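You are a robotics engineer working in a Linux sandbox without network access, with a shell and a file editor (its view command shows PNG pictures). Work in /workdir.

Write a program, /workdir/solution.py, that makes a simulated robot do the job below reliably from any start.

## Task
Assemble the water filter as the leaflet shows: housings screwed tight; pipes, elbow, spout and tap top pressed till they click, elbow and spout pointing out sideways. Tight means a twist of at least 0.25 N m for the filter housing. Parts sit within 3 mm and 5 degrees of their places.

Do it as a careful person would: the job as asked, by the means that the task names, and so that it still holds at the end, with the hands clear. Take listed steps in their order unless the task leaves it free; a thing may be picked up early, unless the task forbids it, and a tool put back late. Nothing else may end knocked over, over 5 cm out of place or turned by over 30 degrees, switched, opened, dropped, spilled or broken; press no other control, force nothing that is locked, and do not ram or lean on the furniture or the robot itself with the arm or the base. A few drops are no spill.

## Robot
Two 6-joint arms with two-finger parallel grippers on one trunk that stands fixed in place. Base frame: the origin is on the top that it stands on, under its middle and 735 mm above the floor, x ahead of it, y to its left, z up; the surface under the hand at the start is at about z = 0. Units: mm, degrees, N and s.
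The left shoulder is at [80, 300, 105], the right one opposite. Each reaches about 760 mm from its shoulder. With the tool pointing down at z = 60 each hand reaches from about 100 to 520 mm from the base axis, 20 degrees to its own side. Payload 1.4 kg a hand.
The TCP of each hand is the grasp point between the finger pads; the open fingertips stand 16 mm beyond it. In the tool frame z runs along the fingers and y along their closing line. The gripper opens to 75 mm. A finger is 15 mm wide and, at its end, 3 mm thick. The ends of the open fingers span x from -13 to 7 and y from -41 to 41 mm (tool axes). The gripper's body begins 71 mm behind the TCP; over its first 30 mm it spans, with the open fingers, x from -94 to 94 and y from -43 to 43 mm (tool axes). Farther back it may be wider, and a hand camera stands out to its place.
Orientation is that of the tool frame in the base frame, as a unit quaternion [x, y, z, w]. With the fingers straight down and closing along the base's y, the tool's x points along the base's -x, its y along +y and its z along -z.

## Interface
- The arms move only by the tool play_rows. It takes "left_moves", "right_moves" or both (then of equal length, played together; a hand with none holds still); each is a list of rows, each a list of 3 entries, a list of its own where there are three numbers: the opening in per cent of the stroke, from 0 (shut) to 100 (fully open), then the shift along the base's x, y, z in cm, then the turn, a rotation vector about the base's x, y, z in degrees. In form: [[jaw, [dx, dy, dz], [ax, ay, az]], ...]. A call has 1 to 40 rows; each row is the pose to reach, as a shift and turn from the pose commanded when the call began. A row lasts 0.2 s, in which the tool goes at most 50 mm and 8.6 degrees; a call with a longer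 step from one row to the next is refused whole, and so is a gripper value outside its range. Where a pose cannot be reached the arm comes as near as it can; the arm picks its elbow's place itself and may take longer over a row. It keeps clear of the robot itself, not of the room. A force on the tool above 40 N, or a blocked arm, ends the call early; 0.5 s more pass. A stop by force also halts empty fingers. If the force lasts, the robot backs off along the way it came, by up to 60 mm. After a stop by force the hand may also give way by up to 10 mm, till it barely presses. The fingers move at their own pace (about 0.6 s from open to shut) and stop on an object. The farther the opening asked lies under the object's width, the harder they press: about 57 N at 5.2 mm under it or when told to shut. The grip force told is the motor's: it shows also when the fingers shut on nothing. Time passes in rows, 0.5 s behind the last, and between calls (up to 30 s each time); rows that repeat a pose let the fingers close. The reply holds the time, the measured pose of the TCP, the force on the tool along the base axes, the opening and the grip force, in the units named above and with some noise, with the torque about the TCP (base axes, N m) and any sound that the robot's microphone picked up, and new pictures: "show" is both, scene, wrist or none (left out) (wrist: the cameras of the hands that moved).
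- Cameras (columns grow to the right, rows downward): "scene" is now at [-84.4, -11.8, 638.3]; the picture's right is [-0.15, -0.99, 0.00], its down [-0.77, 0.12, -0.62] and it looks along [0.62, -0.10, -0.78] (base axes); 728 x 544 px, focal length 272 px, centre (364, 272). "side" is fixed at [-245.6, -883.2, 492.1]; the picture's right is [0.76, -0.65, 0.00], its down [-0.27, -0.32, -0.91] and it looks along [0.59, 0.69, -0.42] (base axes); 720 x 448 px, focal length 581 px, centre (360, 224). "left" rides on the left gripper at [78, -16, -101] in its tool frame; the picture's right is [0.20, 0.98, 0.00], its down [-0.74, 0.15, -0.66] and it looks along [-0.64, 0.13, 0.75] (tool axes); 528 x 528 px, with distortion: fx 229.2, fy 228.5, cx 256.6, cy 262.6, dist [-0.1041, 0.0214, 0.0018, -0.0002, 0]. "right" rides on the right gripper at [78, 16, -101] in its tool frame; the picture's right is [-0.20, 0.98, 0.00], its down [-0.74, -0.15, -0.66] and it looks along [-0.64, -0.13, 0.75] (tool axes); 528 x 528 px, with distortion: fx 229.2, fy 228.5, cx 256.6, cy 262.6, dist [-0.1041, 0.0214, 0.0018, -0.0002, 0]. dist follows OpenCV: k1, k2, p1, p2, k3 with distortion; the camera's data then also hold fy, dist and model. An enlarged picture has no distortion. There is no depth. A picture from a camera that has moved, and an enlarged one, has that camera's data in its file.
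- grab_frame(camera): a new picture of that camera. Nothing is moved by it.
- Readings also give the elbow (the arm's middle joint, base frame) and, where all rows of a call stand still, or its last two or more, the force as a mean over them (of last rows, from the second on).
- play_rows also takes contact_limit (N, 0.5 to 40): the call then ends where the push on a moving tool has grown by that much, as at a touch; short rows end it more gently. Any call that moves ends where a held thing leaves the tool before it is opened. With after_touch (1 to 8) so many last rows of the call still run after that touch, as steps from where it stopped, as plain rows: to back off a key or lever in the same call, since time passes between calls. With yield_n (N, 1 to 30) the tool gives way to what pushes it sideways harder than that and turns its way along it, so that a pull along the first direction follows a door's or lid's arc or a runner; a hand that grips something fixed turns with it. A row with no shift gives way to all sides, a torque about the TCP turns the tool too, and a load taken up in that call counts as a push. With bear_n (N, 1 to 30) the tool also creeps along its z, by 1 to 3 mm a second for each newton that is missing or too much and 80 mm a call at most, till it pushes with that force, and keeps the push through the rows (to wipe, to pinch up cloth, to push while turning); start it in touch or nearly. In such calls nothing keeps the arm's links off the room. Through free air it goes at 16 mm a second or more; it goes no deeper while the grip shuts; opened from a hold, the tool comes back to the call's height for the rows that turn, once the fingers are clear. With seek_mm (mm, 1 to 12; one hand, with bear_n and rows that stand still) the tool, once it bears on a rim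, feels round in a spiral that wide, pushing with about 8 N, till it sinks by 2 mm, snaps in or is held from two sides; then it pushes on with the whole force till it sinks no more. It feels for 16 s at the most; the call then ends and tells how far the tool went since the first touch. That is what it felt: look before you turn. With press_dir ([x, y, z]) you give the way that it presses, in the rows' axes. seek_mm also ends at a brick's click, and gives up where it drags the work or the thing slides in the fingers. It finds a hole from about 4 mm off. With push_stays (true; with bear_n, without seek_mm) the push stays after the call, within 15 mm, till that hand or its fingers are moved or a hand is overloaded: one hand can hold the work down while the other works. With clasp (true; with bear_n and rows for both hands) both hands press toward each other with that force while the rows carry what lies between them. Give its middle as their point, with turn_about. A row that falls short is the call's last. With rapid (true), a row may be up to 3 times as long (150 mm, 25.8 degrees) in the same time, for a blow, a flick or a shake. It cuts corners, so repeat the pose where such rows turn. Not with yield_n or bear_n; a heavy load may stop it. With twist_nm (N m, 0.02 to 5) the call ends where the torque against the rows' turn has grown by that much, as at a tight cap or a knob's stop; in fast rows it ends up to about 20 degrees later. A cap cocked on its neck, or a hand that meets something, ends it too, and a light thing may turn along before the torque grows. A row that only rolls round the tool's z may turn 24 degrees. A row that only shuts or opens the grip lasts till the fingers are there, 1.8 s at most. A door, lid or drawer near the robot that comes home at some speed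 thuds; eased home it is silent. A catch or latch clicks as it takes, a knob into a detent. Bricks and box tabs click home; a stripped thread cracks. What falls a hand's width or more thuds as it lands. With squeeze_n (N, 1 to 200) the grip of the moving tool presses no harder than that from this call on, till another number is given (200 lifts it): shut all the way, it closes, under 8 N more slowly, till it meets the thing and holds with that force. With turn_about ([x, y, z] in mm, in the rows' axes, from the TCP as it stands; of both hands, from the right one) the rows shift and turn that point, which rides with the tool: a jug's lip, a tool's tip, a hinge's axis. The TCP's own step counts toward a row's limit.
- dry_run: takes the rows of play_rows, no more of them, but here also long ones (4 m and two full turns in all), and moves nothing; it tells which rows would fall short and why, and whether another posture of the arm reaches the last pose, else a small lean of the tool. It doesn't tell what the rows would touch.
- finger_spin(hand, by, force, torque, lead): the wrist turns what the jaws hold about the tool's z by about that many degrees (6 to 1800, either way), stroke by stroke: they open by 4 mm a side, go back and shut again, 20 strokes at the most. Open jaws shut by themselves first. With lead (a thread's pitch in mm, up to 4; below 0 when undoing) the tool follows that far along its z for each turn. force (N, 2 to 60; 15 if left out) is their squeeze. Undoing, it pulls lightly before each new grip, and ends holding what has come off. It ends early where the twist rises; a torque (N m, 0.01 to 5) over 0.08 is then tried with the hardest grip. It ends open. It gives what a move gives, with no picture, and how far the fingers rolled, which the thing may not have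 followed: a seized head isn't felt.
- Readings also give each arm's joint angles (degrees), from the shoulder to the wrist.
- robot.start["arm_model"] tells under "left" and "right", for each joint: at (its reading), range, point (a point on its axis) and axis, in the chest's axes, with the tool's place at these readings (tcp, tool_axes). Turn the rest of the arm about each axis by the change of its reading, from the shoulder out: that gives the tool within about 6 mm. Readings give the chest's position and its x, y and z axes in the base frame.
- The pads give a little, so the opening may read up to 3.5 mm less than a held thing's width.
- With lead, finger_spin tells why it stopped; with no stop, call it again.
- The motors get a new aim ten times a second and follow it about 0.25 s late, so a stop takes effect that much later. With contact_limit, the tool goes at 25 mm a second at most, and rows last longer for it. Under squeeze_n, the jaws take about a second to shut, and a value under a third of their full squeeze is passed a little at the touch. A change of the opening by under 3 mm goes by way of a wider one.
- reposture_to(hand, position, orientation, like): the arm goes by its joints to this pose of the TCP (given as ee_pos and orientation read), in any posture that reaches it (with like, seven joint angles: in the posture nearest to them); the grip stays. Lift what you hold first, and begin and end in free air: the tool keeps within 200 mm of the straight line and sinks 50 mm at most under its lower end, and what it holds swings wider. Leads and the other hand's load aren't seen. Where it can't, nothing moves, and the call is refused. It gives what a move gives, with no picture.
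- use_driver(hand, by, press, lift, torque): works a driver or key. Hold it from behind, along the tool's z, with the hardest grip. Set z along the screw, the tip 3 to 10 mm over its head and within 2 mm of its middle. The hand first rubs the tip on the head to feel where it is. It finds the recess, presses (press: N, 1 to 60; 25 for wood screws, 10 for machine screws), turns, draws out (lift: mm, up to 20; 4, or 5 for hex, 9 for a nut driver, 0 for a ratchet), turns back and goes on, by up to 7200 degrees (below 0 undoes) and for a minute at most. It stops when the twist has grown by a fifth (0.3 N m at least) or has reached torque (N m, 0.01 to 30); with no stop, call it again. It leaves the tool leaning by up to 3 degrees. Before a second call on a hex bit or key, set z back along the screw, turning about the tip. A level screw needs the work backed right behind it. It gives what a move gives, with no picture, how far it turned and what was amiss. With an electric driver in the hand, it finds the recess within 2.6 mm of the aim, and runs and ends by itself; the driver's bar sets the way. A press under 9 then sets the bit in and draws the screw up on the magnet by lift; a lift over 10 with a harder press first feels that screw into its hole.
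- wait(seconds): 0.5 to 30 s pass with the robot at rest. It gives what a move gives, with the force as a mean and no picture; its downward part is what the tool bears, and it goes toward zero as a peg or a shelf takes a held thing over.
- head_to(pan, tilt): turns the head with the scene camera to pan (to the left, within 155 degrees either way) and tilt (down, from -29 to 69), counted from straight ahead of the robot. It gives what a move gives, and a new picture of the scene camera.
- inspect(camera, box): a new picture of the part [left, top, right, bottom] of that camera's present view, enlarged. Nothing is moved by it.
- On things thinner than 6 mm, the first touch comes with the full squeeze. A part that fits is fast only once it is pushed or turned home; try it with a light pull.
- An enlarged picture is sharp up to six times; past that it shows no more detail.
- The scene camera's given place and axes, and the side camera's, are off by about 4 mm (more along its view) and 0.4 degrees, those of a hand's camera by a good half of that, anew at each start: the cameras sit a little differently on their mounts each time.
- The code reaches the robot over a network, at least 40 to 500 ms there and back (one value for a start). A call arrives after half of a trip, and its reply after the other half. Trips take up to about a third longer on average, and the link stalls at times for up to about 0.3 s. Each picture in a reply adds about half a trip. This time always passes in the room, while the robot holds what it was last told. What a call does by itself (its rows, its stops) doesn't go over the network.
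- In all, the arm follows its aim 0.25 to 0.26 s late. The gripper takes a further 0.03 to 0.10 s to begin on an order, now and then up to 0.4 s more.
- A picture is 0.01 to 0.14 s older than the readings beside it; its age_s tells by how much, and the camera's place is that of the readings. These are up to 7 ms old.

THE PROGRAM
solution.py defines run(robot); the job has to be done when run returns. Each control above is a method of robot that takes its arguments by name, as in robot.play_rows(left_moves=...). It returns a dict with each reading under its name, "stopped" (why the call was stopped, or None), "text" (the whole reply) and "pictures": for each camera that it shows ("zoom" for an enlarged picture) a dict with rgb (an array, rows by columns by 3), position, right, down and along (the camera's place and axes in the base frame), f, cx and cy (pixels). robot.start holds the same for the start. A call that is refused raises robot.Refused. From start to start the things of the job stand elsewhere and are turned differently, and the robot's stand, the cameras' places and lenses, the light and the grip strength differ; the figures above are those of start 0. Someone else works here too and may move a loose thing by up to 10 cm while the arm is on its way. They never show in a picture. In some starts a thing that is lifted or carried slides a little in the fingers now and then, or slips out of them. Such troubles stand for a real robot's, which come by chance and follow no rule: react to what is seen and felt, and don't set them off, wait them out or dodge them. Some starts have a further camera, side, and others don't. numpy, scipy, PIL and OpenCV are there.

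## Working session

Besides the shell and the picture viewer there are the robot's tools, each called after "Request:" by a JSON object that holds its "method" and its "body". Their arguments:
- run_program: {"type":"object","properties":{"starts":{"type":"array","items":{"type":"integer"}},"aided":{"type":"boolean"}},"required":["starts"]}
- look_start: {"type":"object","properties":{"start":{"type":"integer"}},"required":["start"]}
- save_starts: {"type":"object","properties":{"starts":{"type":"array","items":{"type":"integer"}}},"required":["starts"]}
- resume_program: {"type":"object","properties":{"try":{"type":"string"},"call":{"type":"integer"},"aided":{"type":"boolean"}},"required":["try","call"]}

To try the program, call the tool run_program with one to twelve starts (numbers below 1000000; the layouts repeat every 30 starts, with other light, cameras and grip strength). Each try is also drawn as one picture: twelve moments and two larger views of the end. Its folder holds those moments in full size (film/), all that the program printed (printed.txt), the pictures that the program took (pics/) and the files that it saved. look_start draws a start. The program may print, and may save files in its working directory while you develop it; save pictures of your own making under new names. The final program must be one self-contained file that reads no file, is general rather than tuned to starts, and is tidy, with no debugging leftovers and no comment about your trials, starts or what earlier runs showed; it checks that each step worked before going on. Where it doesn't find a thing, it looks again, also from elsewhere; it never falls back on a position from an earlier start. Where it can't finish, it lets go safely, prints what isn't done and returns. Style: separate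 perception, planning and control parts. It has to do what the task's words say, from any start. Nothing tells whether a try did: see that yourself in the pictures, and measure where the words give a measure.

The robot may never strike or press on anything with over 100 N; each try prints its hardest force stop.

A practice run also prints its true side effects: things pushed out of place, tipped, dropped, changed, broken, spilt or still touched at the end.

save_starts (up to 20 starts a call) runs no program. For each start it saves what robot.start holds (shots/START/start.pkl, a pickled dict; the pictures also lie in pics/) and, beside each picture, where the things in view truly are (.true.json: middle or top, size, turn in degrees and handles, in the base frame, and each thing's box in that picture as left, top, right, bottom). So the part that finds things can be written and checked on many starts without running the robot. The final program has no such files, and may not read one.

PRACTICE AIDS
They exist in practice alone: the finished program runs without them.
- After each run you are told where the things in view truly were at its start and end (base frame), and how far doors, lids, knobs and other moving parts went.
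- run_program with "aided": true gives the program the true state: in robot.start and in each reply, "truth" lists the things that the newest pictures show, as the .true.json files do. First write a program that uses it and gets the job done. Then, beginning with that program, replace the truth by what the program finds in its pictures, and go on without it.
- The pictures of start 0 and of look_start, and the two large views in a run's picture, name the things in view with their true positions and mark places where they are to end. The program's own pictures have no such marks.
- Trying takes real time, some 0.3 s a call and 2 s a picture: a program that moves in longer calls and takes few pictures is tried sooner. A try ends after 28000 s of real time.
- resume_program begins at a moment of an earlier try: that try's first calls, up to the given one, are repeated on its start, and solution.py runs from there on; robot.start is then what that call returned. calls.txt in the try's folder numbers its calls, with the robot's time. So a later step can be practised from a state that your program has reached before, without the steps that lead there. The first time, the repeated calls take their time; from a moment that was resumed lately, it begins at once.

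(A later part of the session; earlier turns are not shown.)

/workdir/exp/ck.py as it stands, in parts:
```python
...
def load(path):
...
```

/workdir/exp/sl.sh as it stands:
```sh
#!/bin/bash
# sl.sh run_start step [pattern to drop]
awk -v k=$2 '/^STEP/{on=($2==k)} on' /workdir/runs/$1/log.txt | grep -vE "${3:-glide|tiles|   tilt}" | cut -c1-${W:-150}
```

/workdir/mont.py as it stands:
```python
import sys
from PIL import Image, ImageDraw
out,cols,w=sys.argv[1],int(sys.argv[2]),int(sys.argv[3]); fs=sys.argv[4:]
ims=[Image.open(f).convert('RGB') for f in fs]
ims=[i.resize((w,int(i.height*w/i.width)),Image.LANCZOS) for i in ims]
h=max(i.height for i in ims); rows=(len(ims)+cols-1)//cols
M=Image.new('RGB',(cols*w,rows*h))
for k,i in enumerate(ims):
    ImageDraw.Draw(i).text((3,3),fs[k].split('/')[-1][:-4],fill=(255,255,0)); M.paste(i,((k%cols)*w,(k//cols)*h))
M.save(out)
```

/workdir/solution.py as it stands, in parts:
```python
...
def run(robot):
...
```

View /workdir/v/m.png

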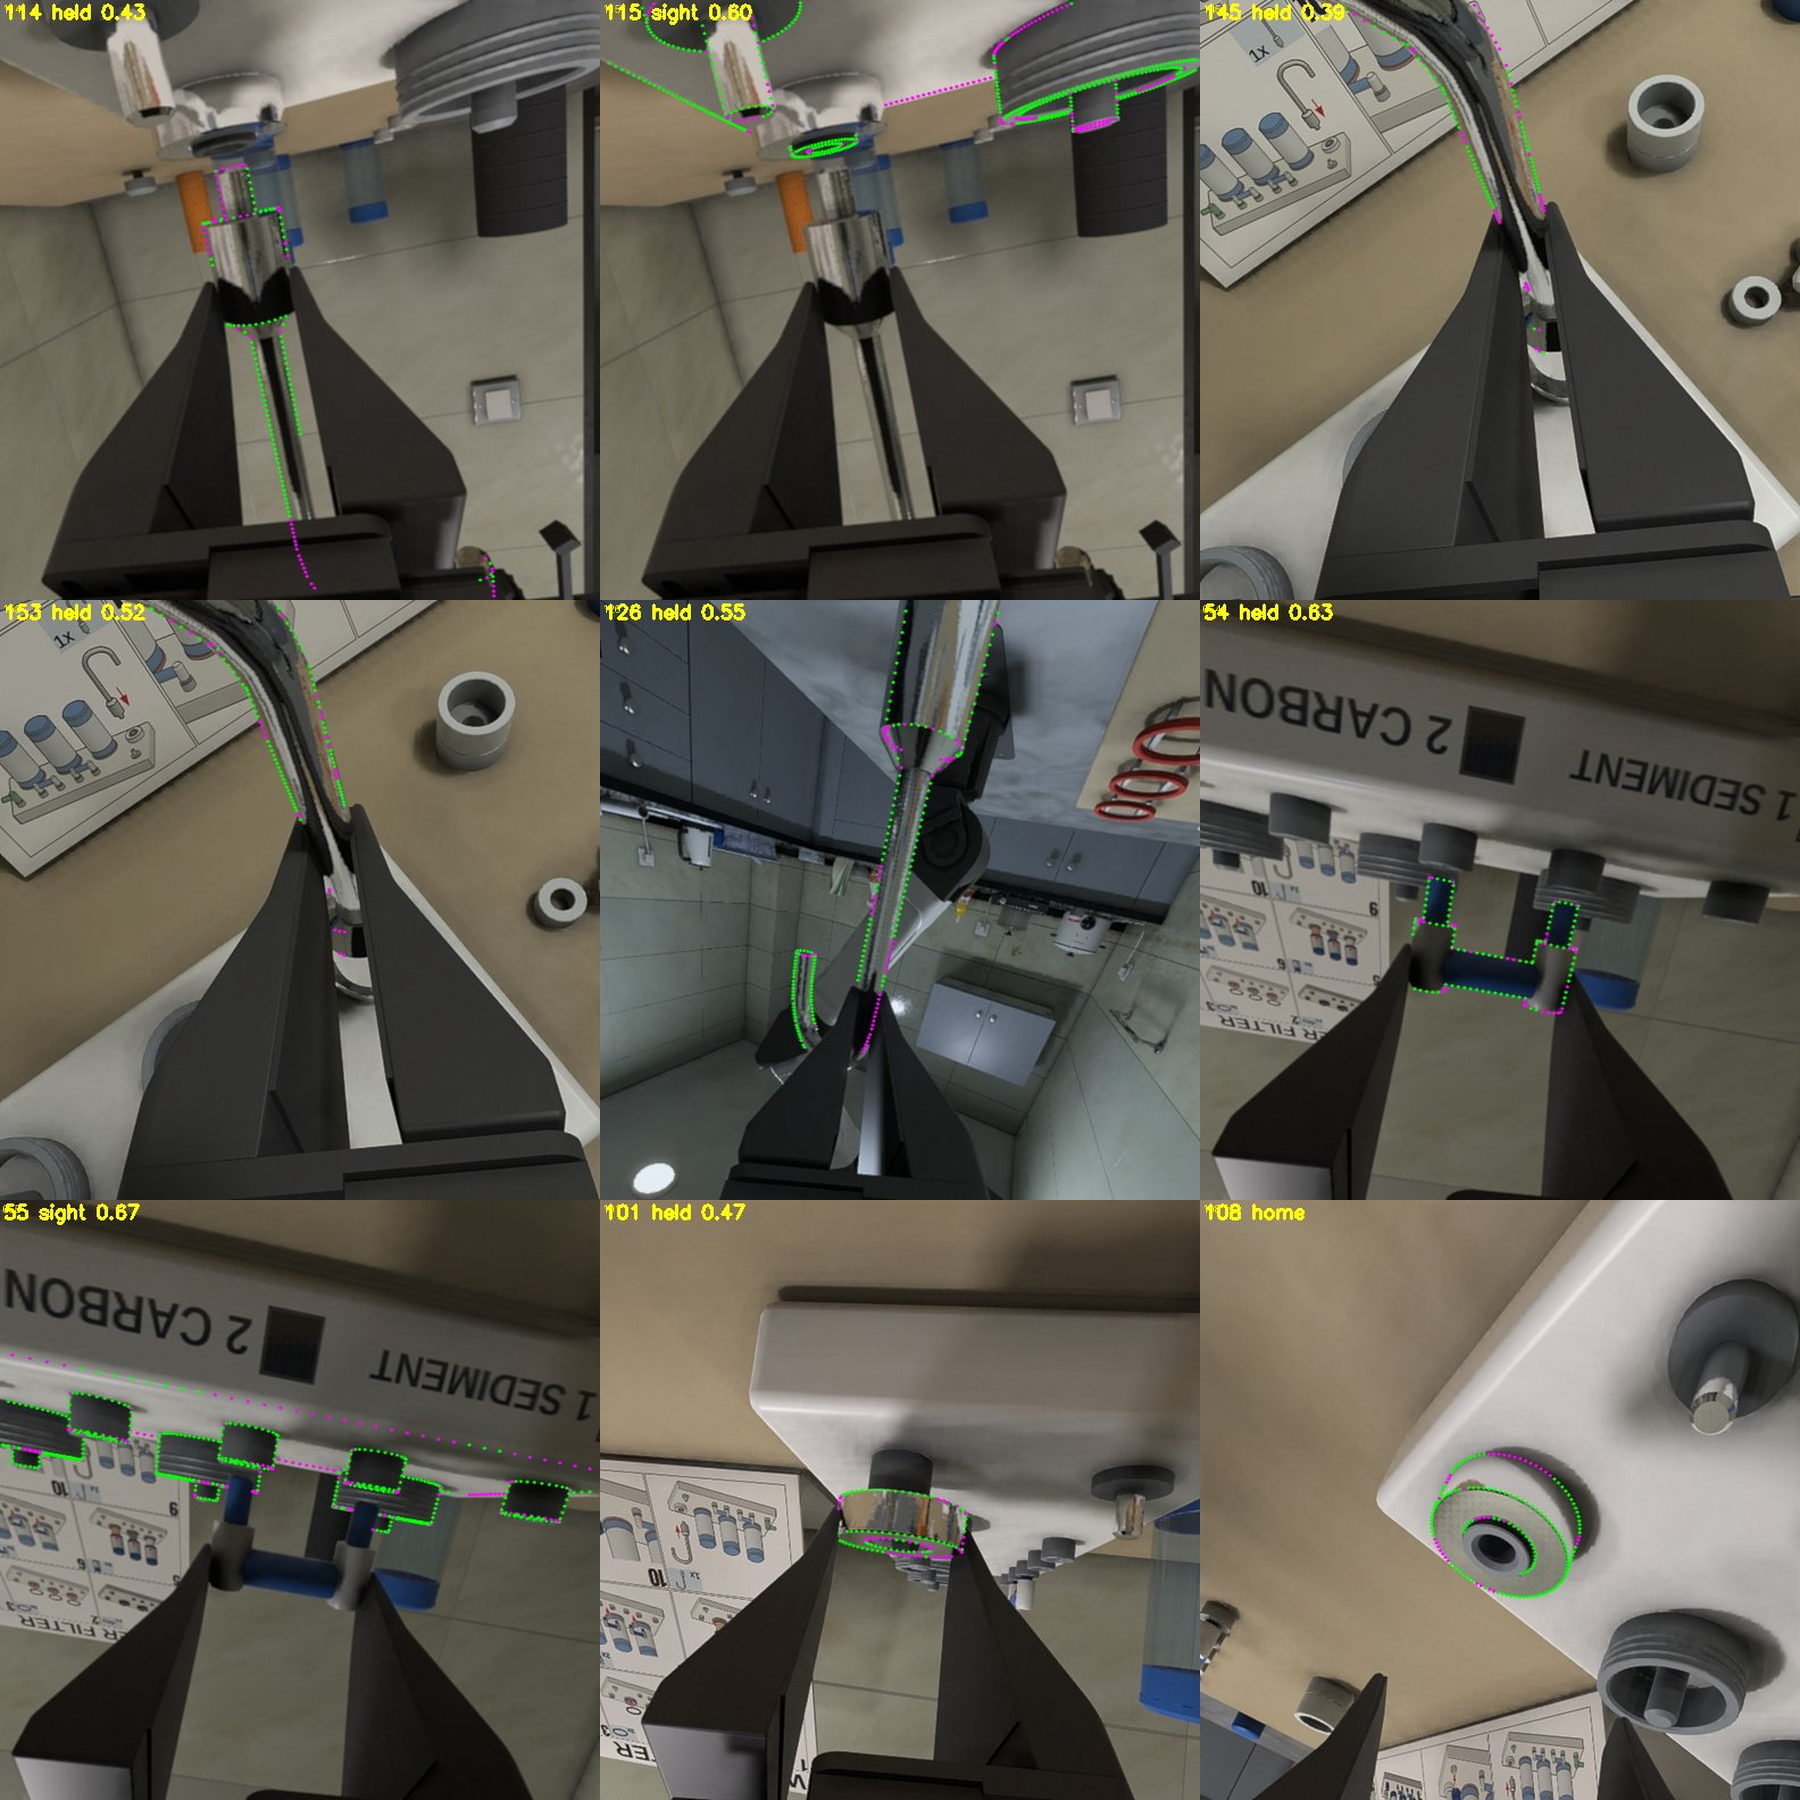

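```bash
cd /workdir && F='glide|patterns|sight|slipped|look prior|socketed|survey|tiles|push 3.5'; W=200 exp/sl.sh 016_start6 16 "$F" | tail -n +32 | head -40; python3 - <<'EOF'
from PIL import Image
import glob
ims=[]
for s in (2,10,17,14):
    fs=sorted(glob.glob(f'/workdir/runs/016_start{s}/film/*')); print(fs[-3:])
EOF
python3 - <<'EOF'
import json,glob
f=sorted(glob.glob('/workdir/runs/016_start2/pics/*'))
print(len(f),f[-6:])
EOF
```

```text
  push 26.00 [-2.09 -2.47 -1.52] read [-3.70 -1.40 24.3] 9.00
   held 0.56 [-0.79 -0.07 -0.03] [0.19 0.15 -0.13] #129
  at [-0.58 -0.65 22.1]
  entered [-1.55 0.16 12.5] of 14.00
   drift [-0.07 -0.16 0.45 -0.81 -0.13 -0.50] [-0.23 -0.51 -0.21 -0.75 0.36 -0.09]
   held 0.53 [0.08 -0.49 0.06] [0.17 0.16 0.08] #130
  at [0.28 -1.38 18.1]
  entered [-1.25 2.05 12.3] of 14.00
  down [-4.69 6.20 10.4]
   TEXT 359 (heard: snap)
  push 5.00 [-3.82 2.52 -2.03] read [-1.20 -0.60 2.60] 9.00
TOLD clicked ((lter base (265.00 -55.00 41.00) 166.00 1)) believed 166.33
TWISTED [-0.85 -2.21 -31.2] 9.30 (snap)
   TEXT 363 (left hand out of reach, approached as far as the arm can: row 1 (row 1: joint 4, 6 at its end (1 is at the shoulder); short by 19.0 mm and 4.0 degrees))
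 TROUBLE the left arm fell short of a pose [call 364 t 782 cpu 116 mem 405]
   TEXT 367 (stopped in row 18 (left hand): the held thing left the tool; the commanded pose is now the measured one)
 TROUBLE the left arm was stopped: stopped in row 18 (left hand): the held thing left the tool; the commanded pose is now the measured one [call 368 t 788 cpu 116 mem 405]
  LOST spout 0.00
  leg left 2.72 final tilt 59 > 60 w 10.00 at [193.6 26.6 134.3] [call 381 t 797 cpu 138 mem 405]
   examined spout (1.31) moved [1.68 0.39 2.74] 5.08
   gripped 8.80 of 10.00
   TEXT 388 (heard: pop)
   held 0.49 [0.31 -2.59 -2.09] [-1.45 -2.08 -0.86] #141
  onward 1.40 final [220.8 36.9 48.5] [0.01 -0.00 1.00]
   held 0.48 [2.18 0.26 -1.34] [-2.12 -2.86 -0.96] #142
  at [0.78 2.59 23.2]
   held 0.48 [0.34 -0.08 0.14] [0.16 0.18 -0.09] #144
  at [2.94 -0.59 16.4]
  entered [-1.18 0.13 11.9] of 14.00
  down [-1.15 1.36 1.82]
   TEXT 397 (heard: snap)
  push 5.00 [-0.41 1.65 -1.25] read [2.80 1.10 5.80] 8.80
TOLD clicked ((lter base (350.00 -4.00 43.00) 152.00 0)) believed 151.66
TWISTED [1.27 -0.16 -36.1] 8.80 (pop snap)
TOLD twisted ((lter base (347.00 -18.00 43.00) 157.00 0)) believed 151.66
  SITS spout 0.10 [-0.11 -0.17 -0.26 0.91] free 0.10 [-1.24 -1.03 -0.68 2.01] z 0.08 [-1.03 0.73] #148
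END [call 408 t 864 cpu 139 mem 405]
TOLD end ((lter base (346.00 -22.00 43.00) 158.00 0) (link pipe (335.00 -275.00 30.00) -90.00 0) (link pipe (425.00 -6.00 65.00) -21.00 0)) believed 151.66
TOLD end ((lter base (346.00 -22.00 43.00) 158.00 0) (seal ring (250.00 -265.00 23.00) -90.00 0) (seal ring (250.00 -350.00 23.00) -90.00 0) (seal ring (250.00 -435.00 23.00) -90.00 0) (trim ring (210
TOLD end ((lter base (346.00 -22.00 43.00) 158.00 0)) believed 151.66
['/workdir/runs/016_start2/film/09_365s.png', '/workdir/runs/016_start2/film/10_453s.png', '/workdir/runs/016_start2/film/11_548s.png']
['/workdir/runs/016_start10/film/09_563s.png', '/workdir/runs/016_start10/film/10_698s.png', '/workdir/runs/016_start10/film/11_716s.png']
['/workdir/runs/016_start17/film/09_500s.png', '/workdir/runs/016_start17/film/10_680s.png', '/workdir/runs/016_start17/film/11_724s.png']
['/workdir/runs/016_start14/film/09_509s.png', '/workdir/runs/016_start14/film/10_598s.png', '/workdir/runs/016_start14/film/11_724s.png']
166 ['/workdir/runs/016_start2/pics/430_zoom.json', '/workdir/runs/016_start2/pics/430_zoom.png', '/workdir/runs/016_start2/pics/431_zoom.json', '/workdir/runs/016_start2/pics/431_zoom.png', '/workdir/runs/016_start2/pics/432_zoom.json', '/workdir/runs/016_start2/pics/432_zoom.png']
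```

```bash
cd /workdir && python3 - <<'EOF'
import glob,subprocess
fs=[]
for s in (2,10,17):
    p=sorted(glob.glob(f'/workdir/runs/016_start{s}/pics/*_zoom.png'))
    n={2:4,10:4,17:3}[s]
    fs+=p[-n:][:3] if s!=17 else p[-3:]
print(fs)
subprocess.run(['python3','mont.py','v/m.png','3','420']+fs)
EOF
```

```text
['/workdir/runs/016_start2/pics/429_zoom.png', '/workdir/runs/016_start2/pics/430_zoom.png', '/workdir/runs/016_start2/pics/431_zoom.png', '/workdir/runs/016_start10/pics/545_zoom.png', '/workdir/runs/016_start10/pics/551_zoom.png', '/workdir/runs/016_start10/pics/552_zoom.png', '/workdir/runs/016_start17/pics/530_zoom.png', '/workdir/runs/016_start17/pics/531_zoom.png', '/workdir/runs/016_start17/pics/532_zoom.png']
```

View /workdir/v/m.png

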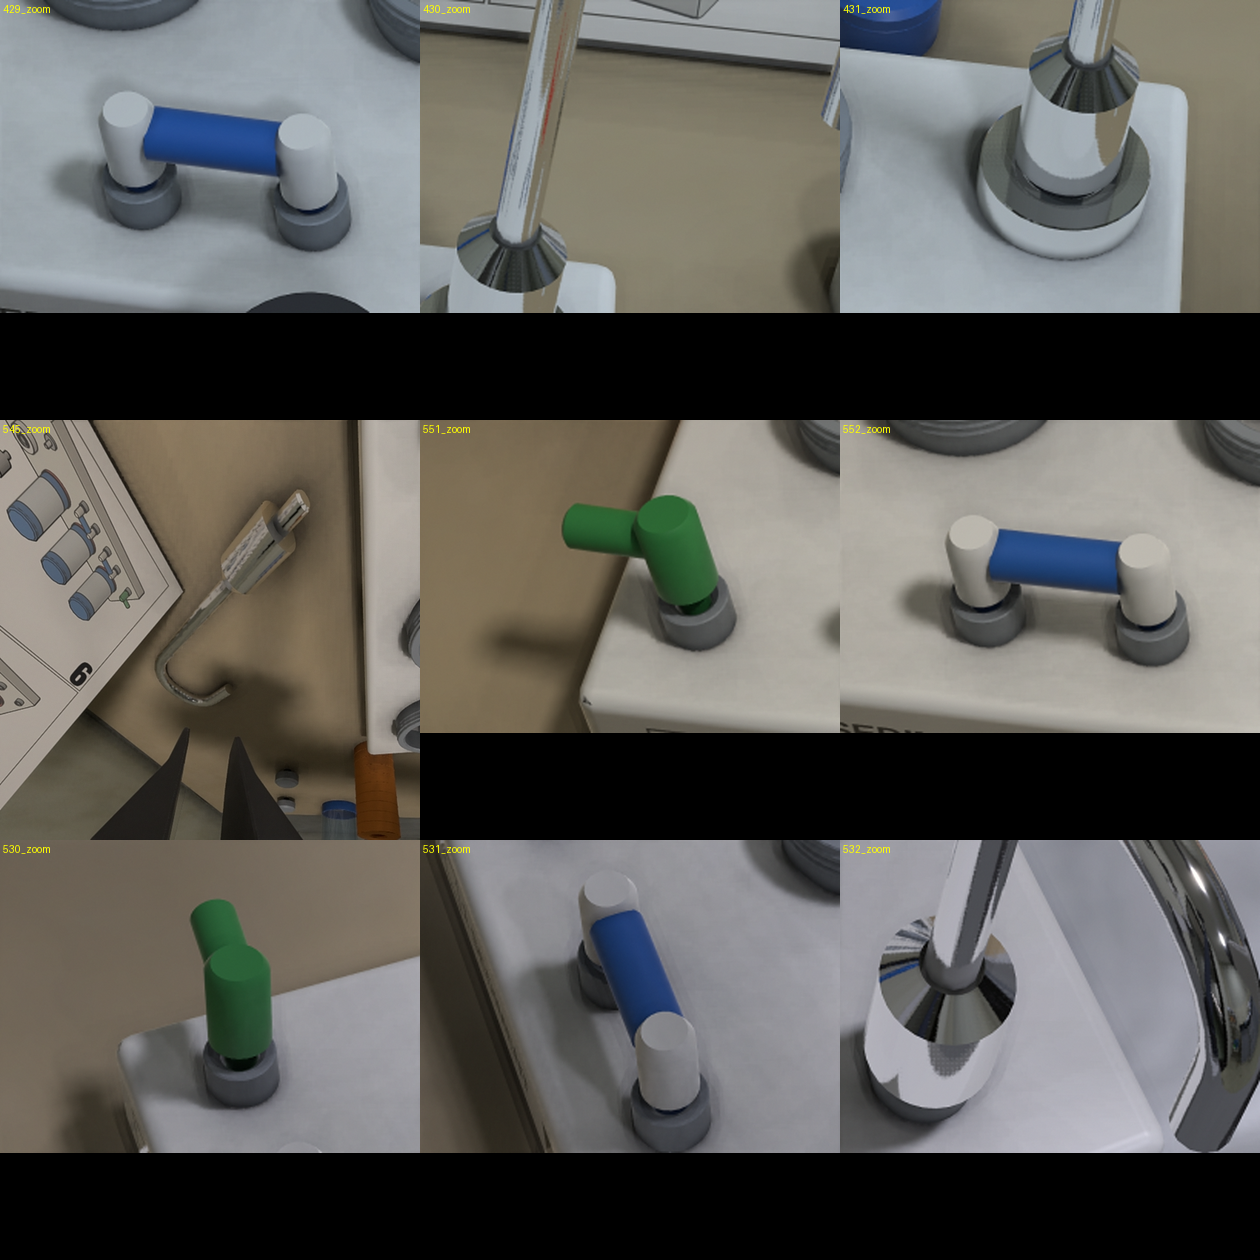

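```bash
cd /workdir && for s in 2 10 17; do ls runs/016_start$s/pics/*_zoom.png | sed 's/.*\///' | awk -v a=$((s==2?288:(s==10?308:305))) '{n=substr($1,1,3)+0; if(n>=a && n<a+10) printf "%s ",$1}'; echo; done; python3 - <<'EOF'
import glob,subprocess,json
fs=[]
for s,a in ((2,290),(10,310),(17,307)):
    c=[p for p in sorted(glob.glob(f'/workdir/runs/016_start{s}/pics/*_zoom.png')) if a<=int(p.split('/')[-1][:3])<a+12 and json.load(open(p[:-3]+'json'))['position'][2]>500]
    fs+=c[:2]
print(fs)
subprocess.run(['python3','mont.py','v/m.png','2','500']+fs)
EOF
```

```text
291_zoom.png 294_zoom.png 297_zoom.png 
313_zoom.png 315_zoom.png 
308_zoom.png 311_zoom.png 
[]Traceback (most recent call last):
  File "/workdir/mont.py", line 6, in <module>
    h=max(i.height for i in ims); rows=(len(ims)+cols-1)//cols
ValueError: max() iterable argument is empty
```

View /workdir/v/m.png

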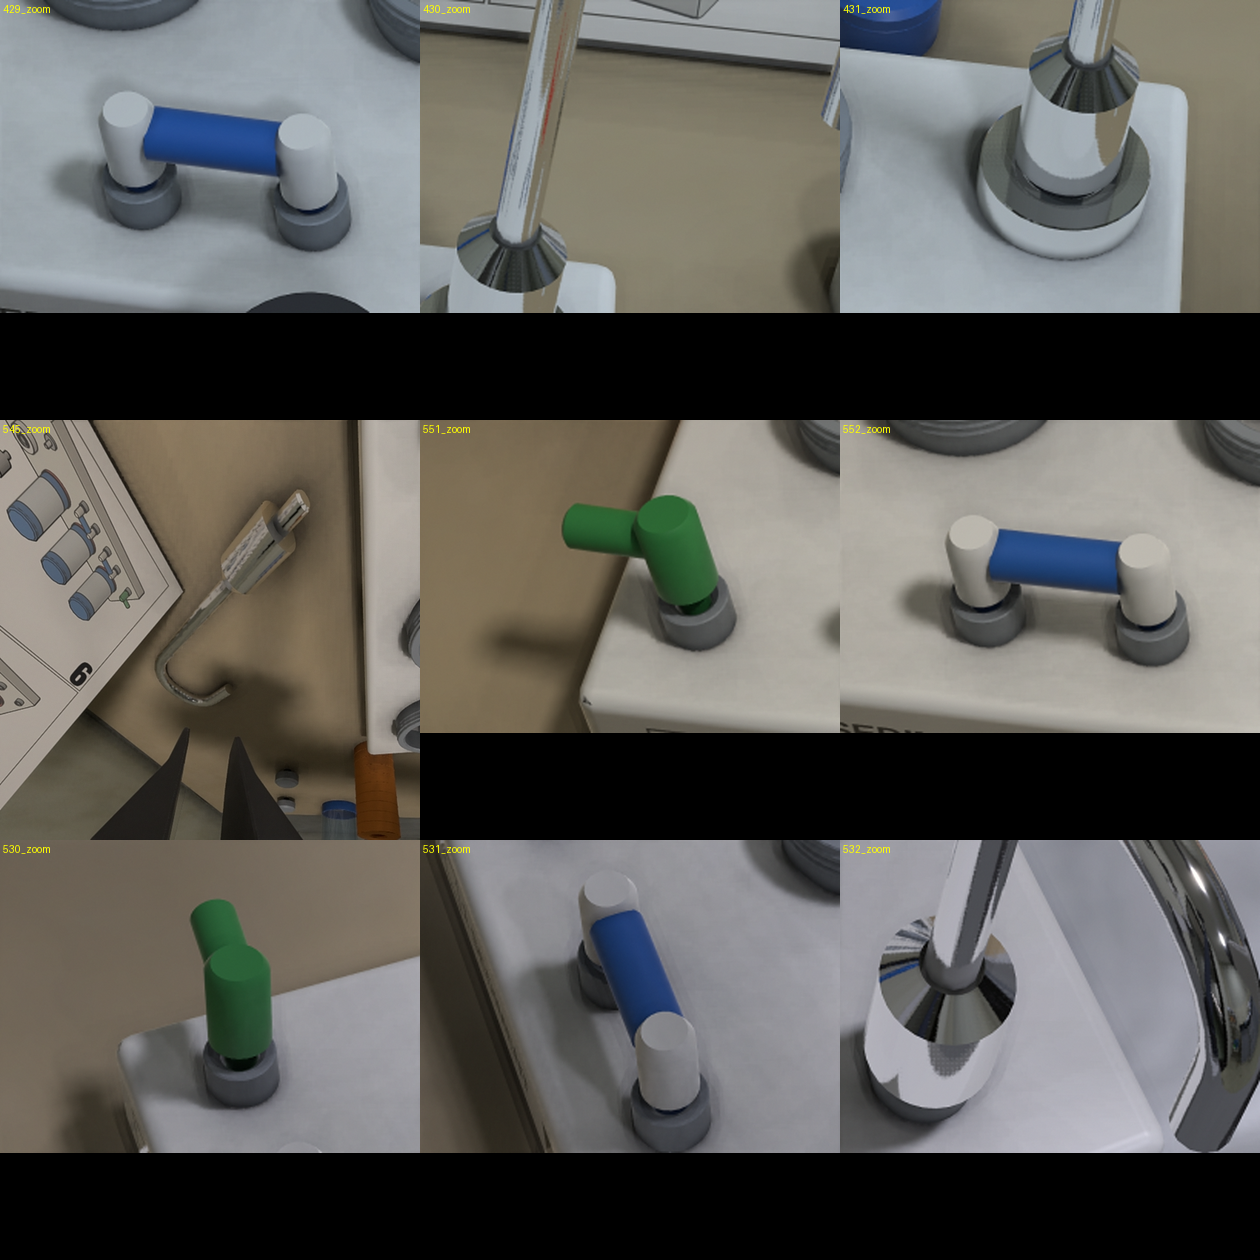

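```bash
cd /workdir && cat runs/016_start2/pics/291_zoom.json | tr -d '\n ' | cut -c1-300; echo; r=runs/016_start; python3 mont.py v/m.png 3 420 ${r}2/pics/291_zoom.png ${r}2/pics/294_zoom.png ${r}2/pics/297_zoom.png ${r}10/pics/313_zoom.png ${r}10/pics/315_zoom.png ${r}17/pics/308_zoom.png
```

```text
{"position":[287.5,106.0,141.0],"right":[-0.9461,0.1419,0.2911],"down":[0.2942,0.0011,0.9557],"along":[0.1352,0.9899,-0.0428],"f":684.5,"cx":280.2,"cy":375.0,"age_s":0.022}
```

View /workdir/v/m.png

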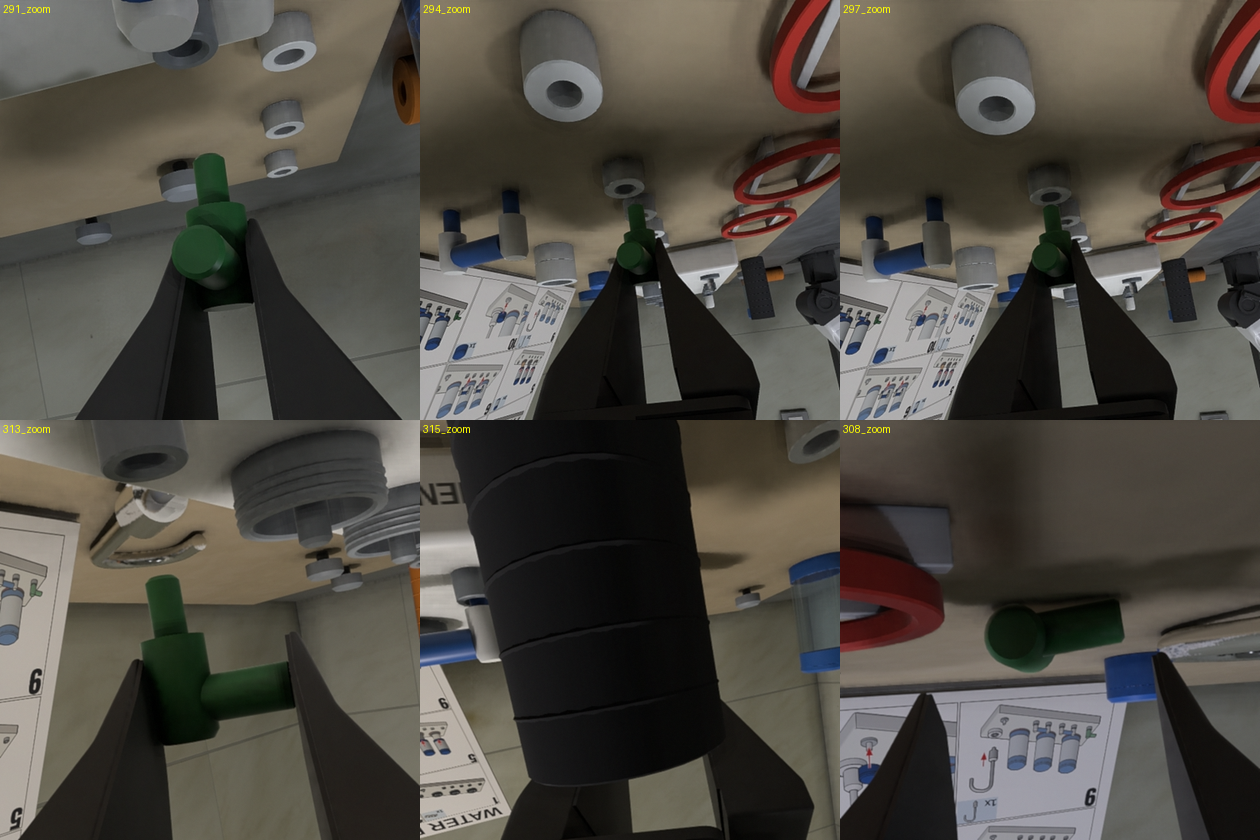

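```bash
cd /workdir && python3 - <<'EOF'
import glob,subprocess,json
fs=[]
for s in (2,10,17):
    c=[]
    for p in sorted(glob.glob(f'/workdir/runs/016_start{s}/pics/*_zoom.png')):
        j=json.load(open(p[:-3]+'json'))
        if j['position'][2]>500 and j['f']>2000: c.append(p)
    print([x[-12:-9] for x in c])
    fs+=c[1:3] if s==2 else c[2:4] if s==10 else c[:2]
subprocess.run(['python3','mont.py','v/m.png','2','500']+fs)
EOF
```

```text
['198', '327', '330', '419', '422', '429', '430', '431', '432']
['190', '238', '345', '348', '551', '552', '553']
['345', '348', '519', '522', '530', '531', '532']
```

View /workdir/v/m.png

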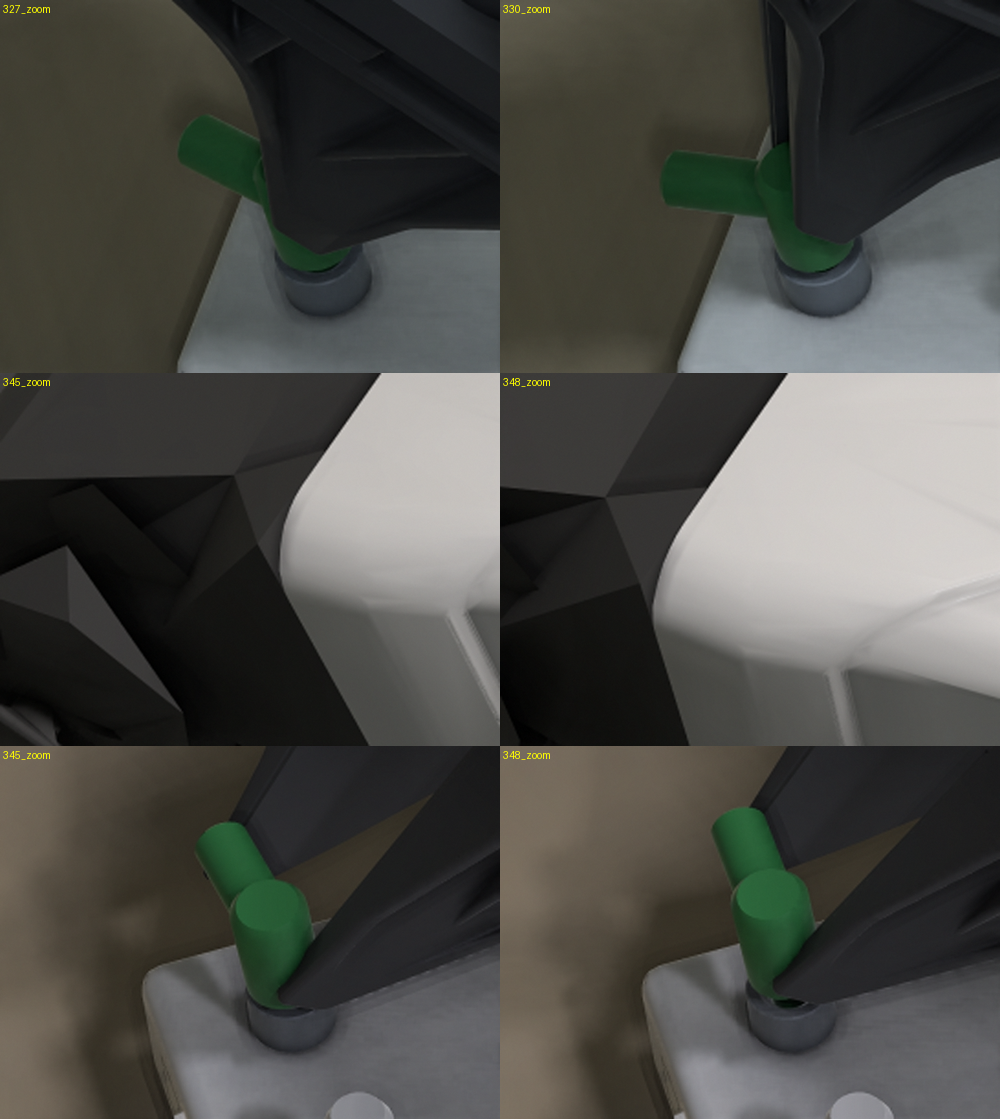

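```bash
cd /workdir && W=120 exp/sl.sh 016_start14 14 'patterns|survey|tiles' | sed -n 26,62p; d=runs/016_start14/dbg; e=runs/016_start10/dbg;  W=120 exp/sl.sh 016_start10 16 'patterns|survey|tiles' | sed -n 12,32p
```

```text
   examined elbow (1.19) moved [4.36 7.39 -3.01] 2.86
  leg left 23.97 stop tilt 9 > 9 w 34.40 at [329.0 174.5 15.6] [call 104 t 305 cpu 60 mem 314]
   look prior 0.70 63.04 ((0.70 62.99))
   sight 0.55 chi 2 [0.15 1.03 -0.53] [3.18 -6.32 -2.26] #41
   examined elbow (1.28) moved [-1.61 -3.49 -0.22] 9.82
   glide [-0.52 -0.59 1.35] dq [-0.09 -0.64 0.47 0.31 0.00 -0.42]
   glide [0.24 0.33 0.58] dq [0.11 0.27 -0.45 -0.49 0.14 0.19]
   gripped 32.40 of 34.40
   held 0.61 [-0.03 0.12 -4.69] [3.87 7.74 -1.46] #42
  onward 20.26 stop [343.4 155.4 19.5] [0.01 1.00 -0.00]
   slipped? (0.34 0.35 0.29 0.29 0.22 0.30 0.19 0.19)
   held 0.35 [0.28 -0.41 -0.42] [-0.51 1.44 0.30] #43
   glide [1.18 -1.10 -0.70] dq [-0.00 0.64 -0.66 -0.34 -0.20 0.20]
   glide [-0.86 1.19 0.18] dq [-0.06 -0.42 0.50 0.22 0.01 0.22]
  leg left 12.87 stop tilt 38 > 52 w 34.40 at [324.4 167.6 18.7] [call 119 t 344 cpu 72 mem 314]
   look prior 0.54 33.23 ((0.57 36.58) (0.56 36.41))
   sight 0.59 chi 3 [2.45 -3.41 -1.43] [0.97 -0.50 1.57] #44
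   examined elbow (0.98) moved [3.82 -5.38 -0.86] 0.98
   glide [-2.20 1.12 -1.46] dq [-0.06 -0.26 0.48 -0.02 0.03 0.03]
   glide [-1.06 2.78 3.52] dq [-0.34 -1.01 -0.06 -1.02 -0.01 -0.33]
 TROUBLE the fingers met something on their way [call 124 t 357 cpu 74 mem 314]
  leg left 18.38 stop tilt 37 > 52 w 34.40 at [328.2 162.3 17.8] [call 137 t 365 cpu 87 mem 326]
   look prior 0.60 39.06 ((0.68 49.63) (0.67 48.06))
   sight 0.57 chi 1 [1.28 -1.56 -0.59] [0.71 -0.21 0.34] #53
   examined elbow (1.24) moved [-0.74 -0.98 0.22] 0.27
   glide [0.59 -0.51 0.41] dq [-0.06 0.05 -0.07 0.08 -0.29 -0.21]
   glide [-1.10 2.70 3.57] dq [-0.20 -0.95 -0.20 -1.17 0.34 -0.04]
 TROUBLE the fingers met something on their way [call 142 t 395 cpu 89 mem 326]
  leg left 21.95 stop tilt 4 > 4 w 34.40 at [322.4 167.9 18.4] [call 155 t 403 cpu 106 mem 326]
   look prior 0.65 56.61 ((0.69 62.43))
   sight 0.53 chi 2 [0.29 -0.06 0.30] [-6.75 1.52 -1.92] #62
   examined elbow (1.19) moved [1.99 -0.78 -1.99] 7.73
   glide [1.11 -0.25 -0.18] dq [0.15 -0.05 0.03 0.30 0.22 0.00]
   glide [-0.18 0.28 0.88] dq [0.06 -0.12 -0.06 -0.18 0.09 0.03]
   gripped 32.40 of 34.40
   slipped? (0.31 0.31 0.26 0.26 0.19 0.20 0.10 0.17)
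   held 0.31 [0.44 0.30 -1.36] [1.43 -0.06 0.12] #63
  leg left 29.53 stop tilt 39 > 75 w 10.00 at [507.3 127.9 21.0] [call 236 t 512 cpu 112 mem 413]
   look prior 0.40 39.28 ((0.39 32.59) (0.37 26.04))
   sight 0.65 chi 6 [9.53 2.80 -5.72] [-2.83 2.69 -1.85] #96
   examined spout (0.95) moved [4.58 0.10 0.14] 0.96
   glide [-1.07 2.70 0.70] dq [-0.26 0.09 -0.21 -0.81 -0.14 -0.21]
   glide [1.86 1.15 5.84] dq [-0.23 -0.40 -0.37 -0.28 -0.38 0.35]
 TROUBLE the fingers met something on their way [call 242 t 532 cpu 114 mem 413]
  leg left 32.00 stop tilt 38 > 75 w 24.00 at [511.9 128.0 21.2] [call 255 t 539 cpu 115 mem 413]
   look prior 0.45 60.08 ()
   sight 0.46 chi 1 [-0.94 0.54 0.39] [-3.72 -0.43 -0.59] #105
   examined spout (1.08) moved [-1.49 -0.47 1.94] 0.53
   glide [0.14 -3.87 1.10] dq [0.42 -0.65 0.93 1.21 0.42 0.28]
   drift [0.42 0.65 -0.93 1.21 0.42 0.28] [0.14 0.51 -0.65 0.37 0.25 0.06]
   glide [-0.99 0.82 5.88] dq [-0.09 -1.00 0.57 -0.01 -0.10 0.07]
 TROUBLE the fingers met something on their way [call 262 t 555 cpu 117 mem 413]
  leg left 25.60 stop tilt 34 > 90 w 10.00 at [510.4 127.5 23.1] [call 275 t 563 cpu 119 mem 413]
   look prior 0.54 86.14 ((0.41 34.05) (0.38 28.95))
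   sight 0.55 chi 0 [-0.05 0.24 0.29] [-0.79 -0.61 -0.04] #114
   examined spout (1.28) moved [-2.45 2.06 0.86] 13.43
   glide [-3.13 -0.28 -1.31] dq [0.08 0.06 0.03 -0.79 0.04 -0.37]
   glide [0.58 0.25 1.19] dq [-0.08 -0.48 0.81 1.08 -0.21 0.20]
```

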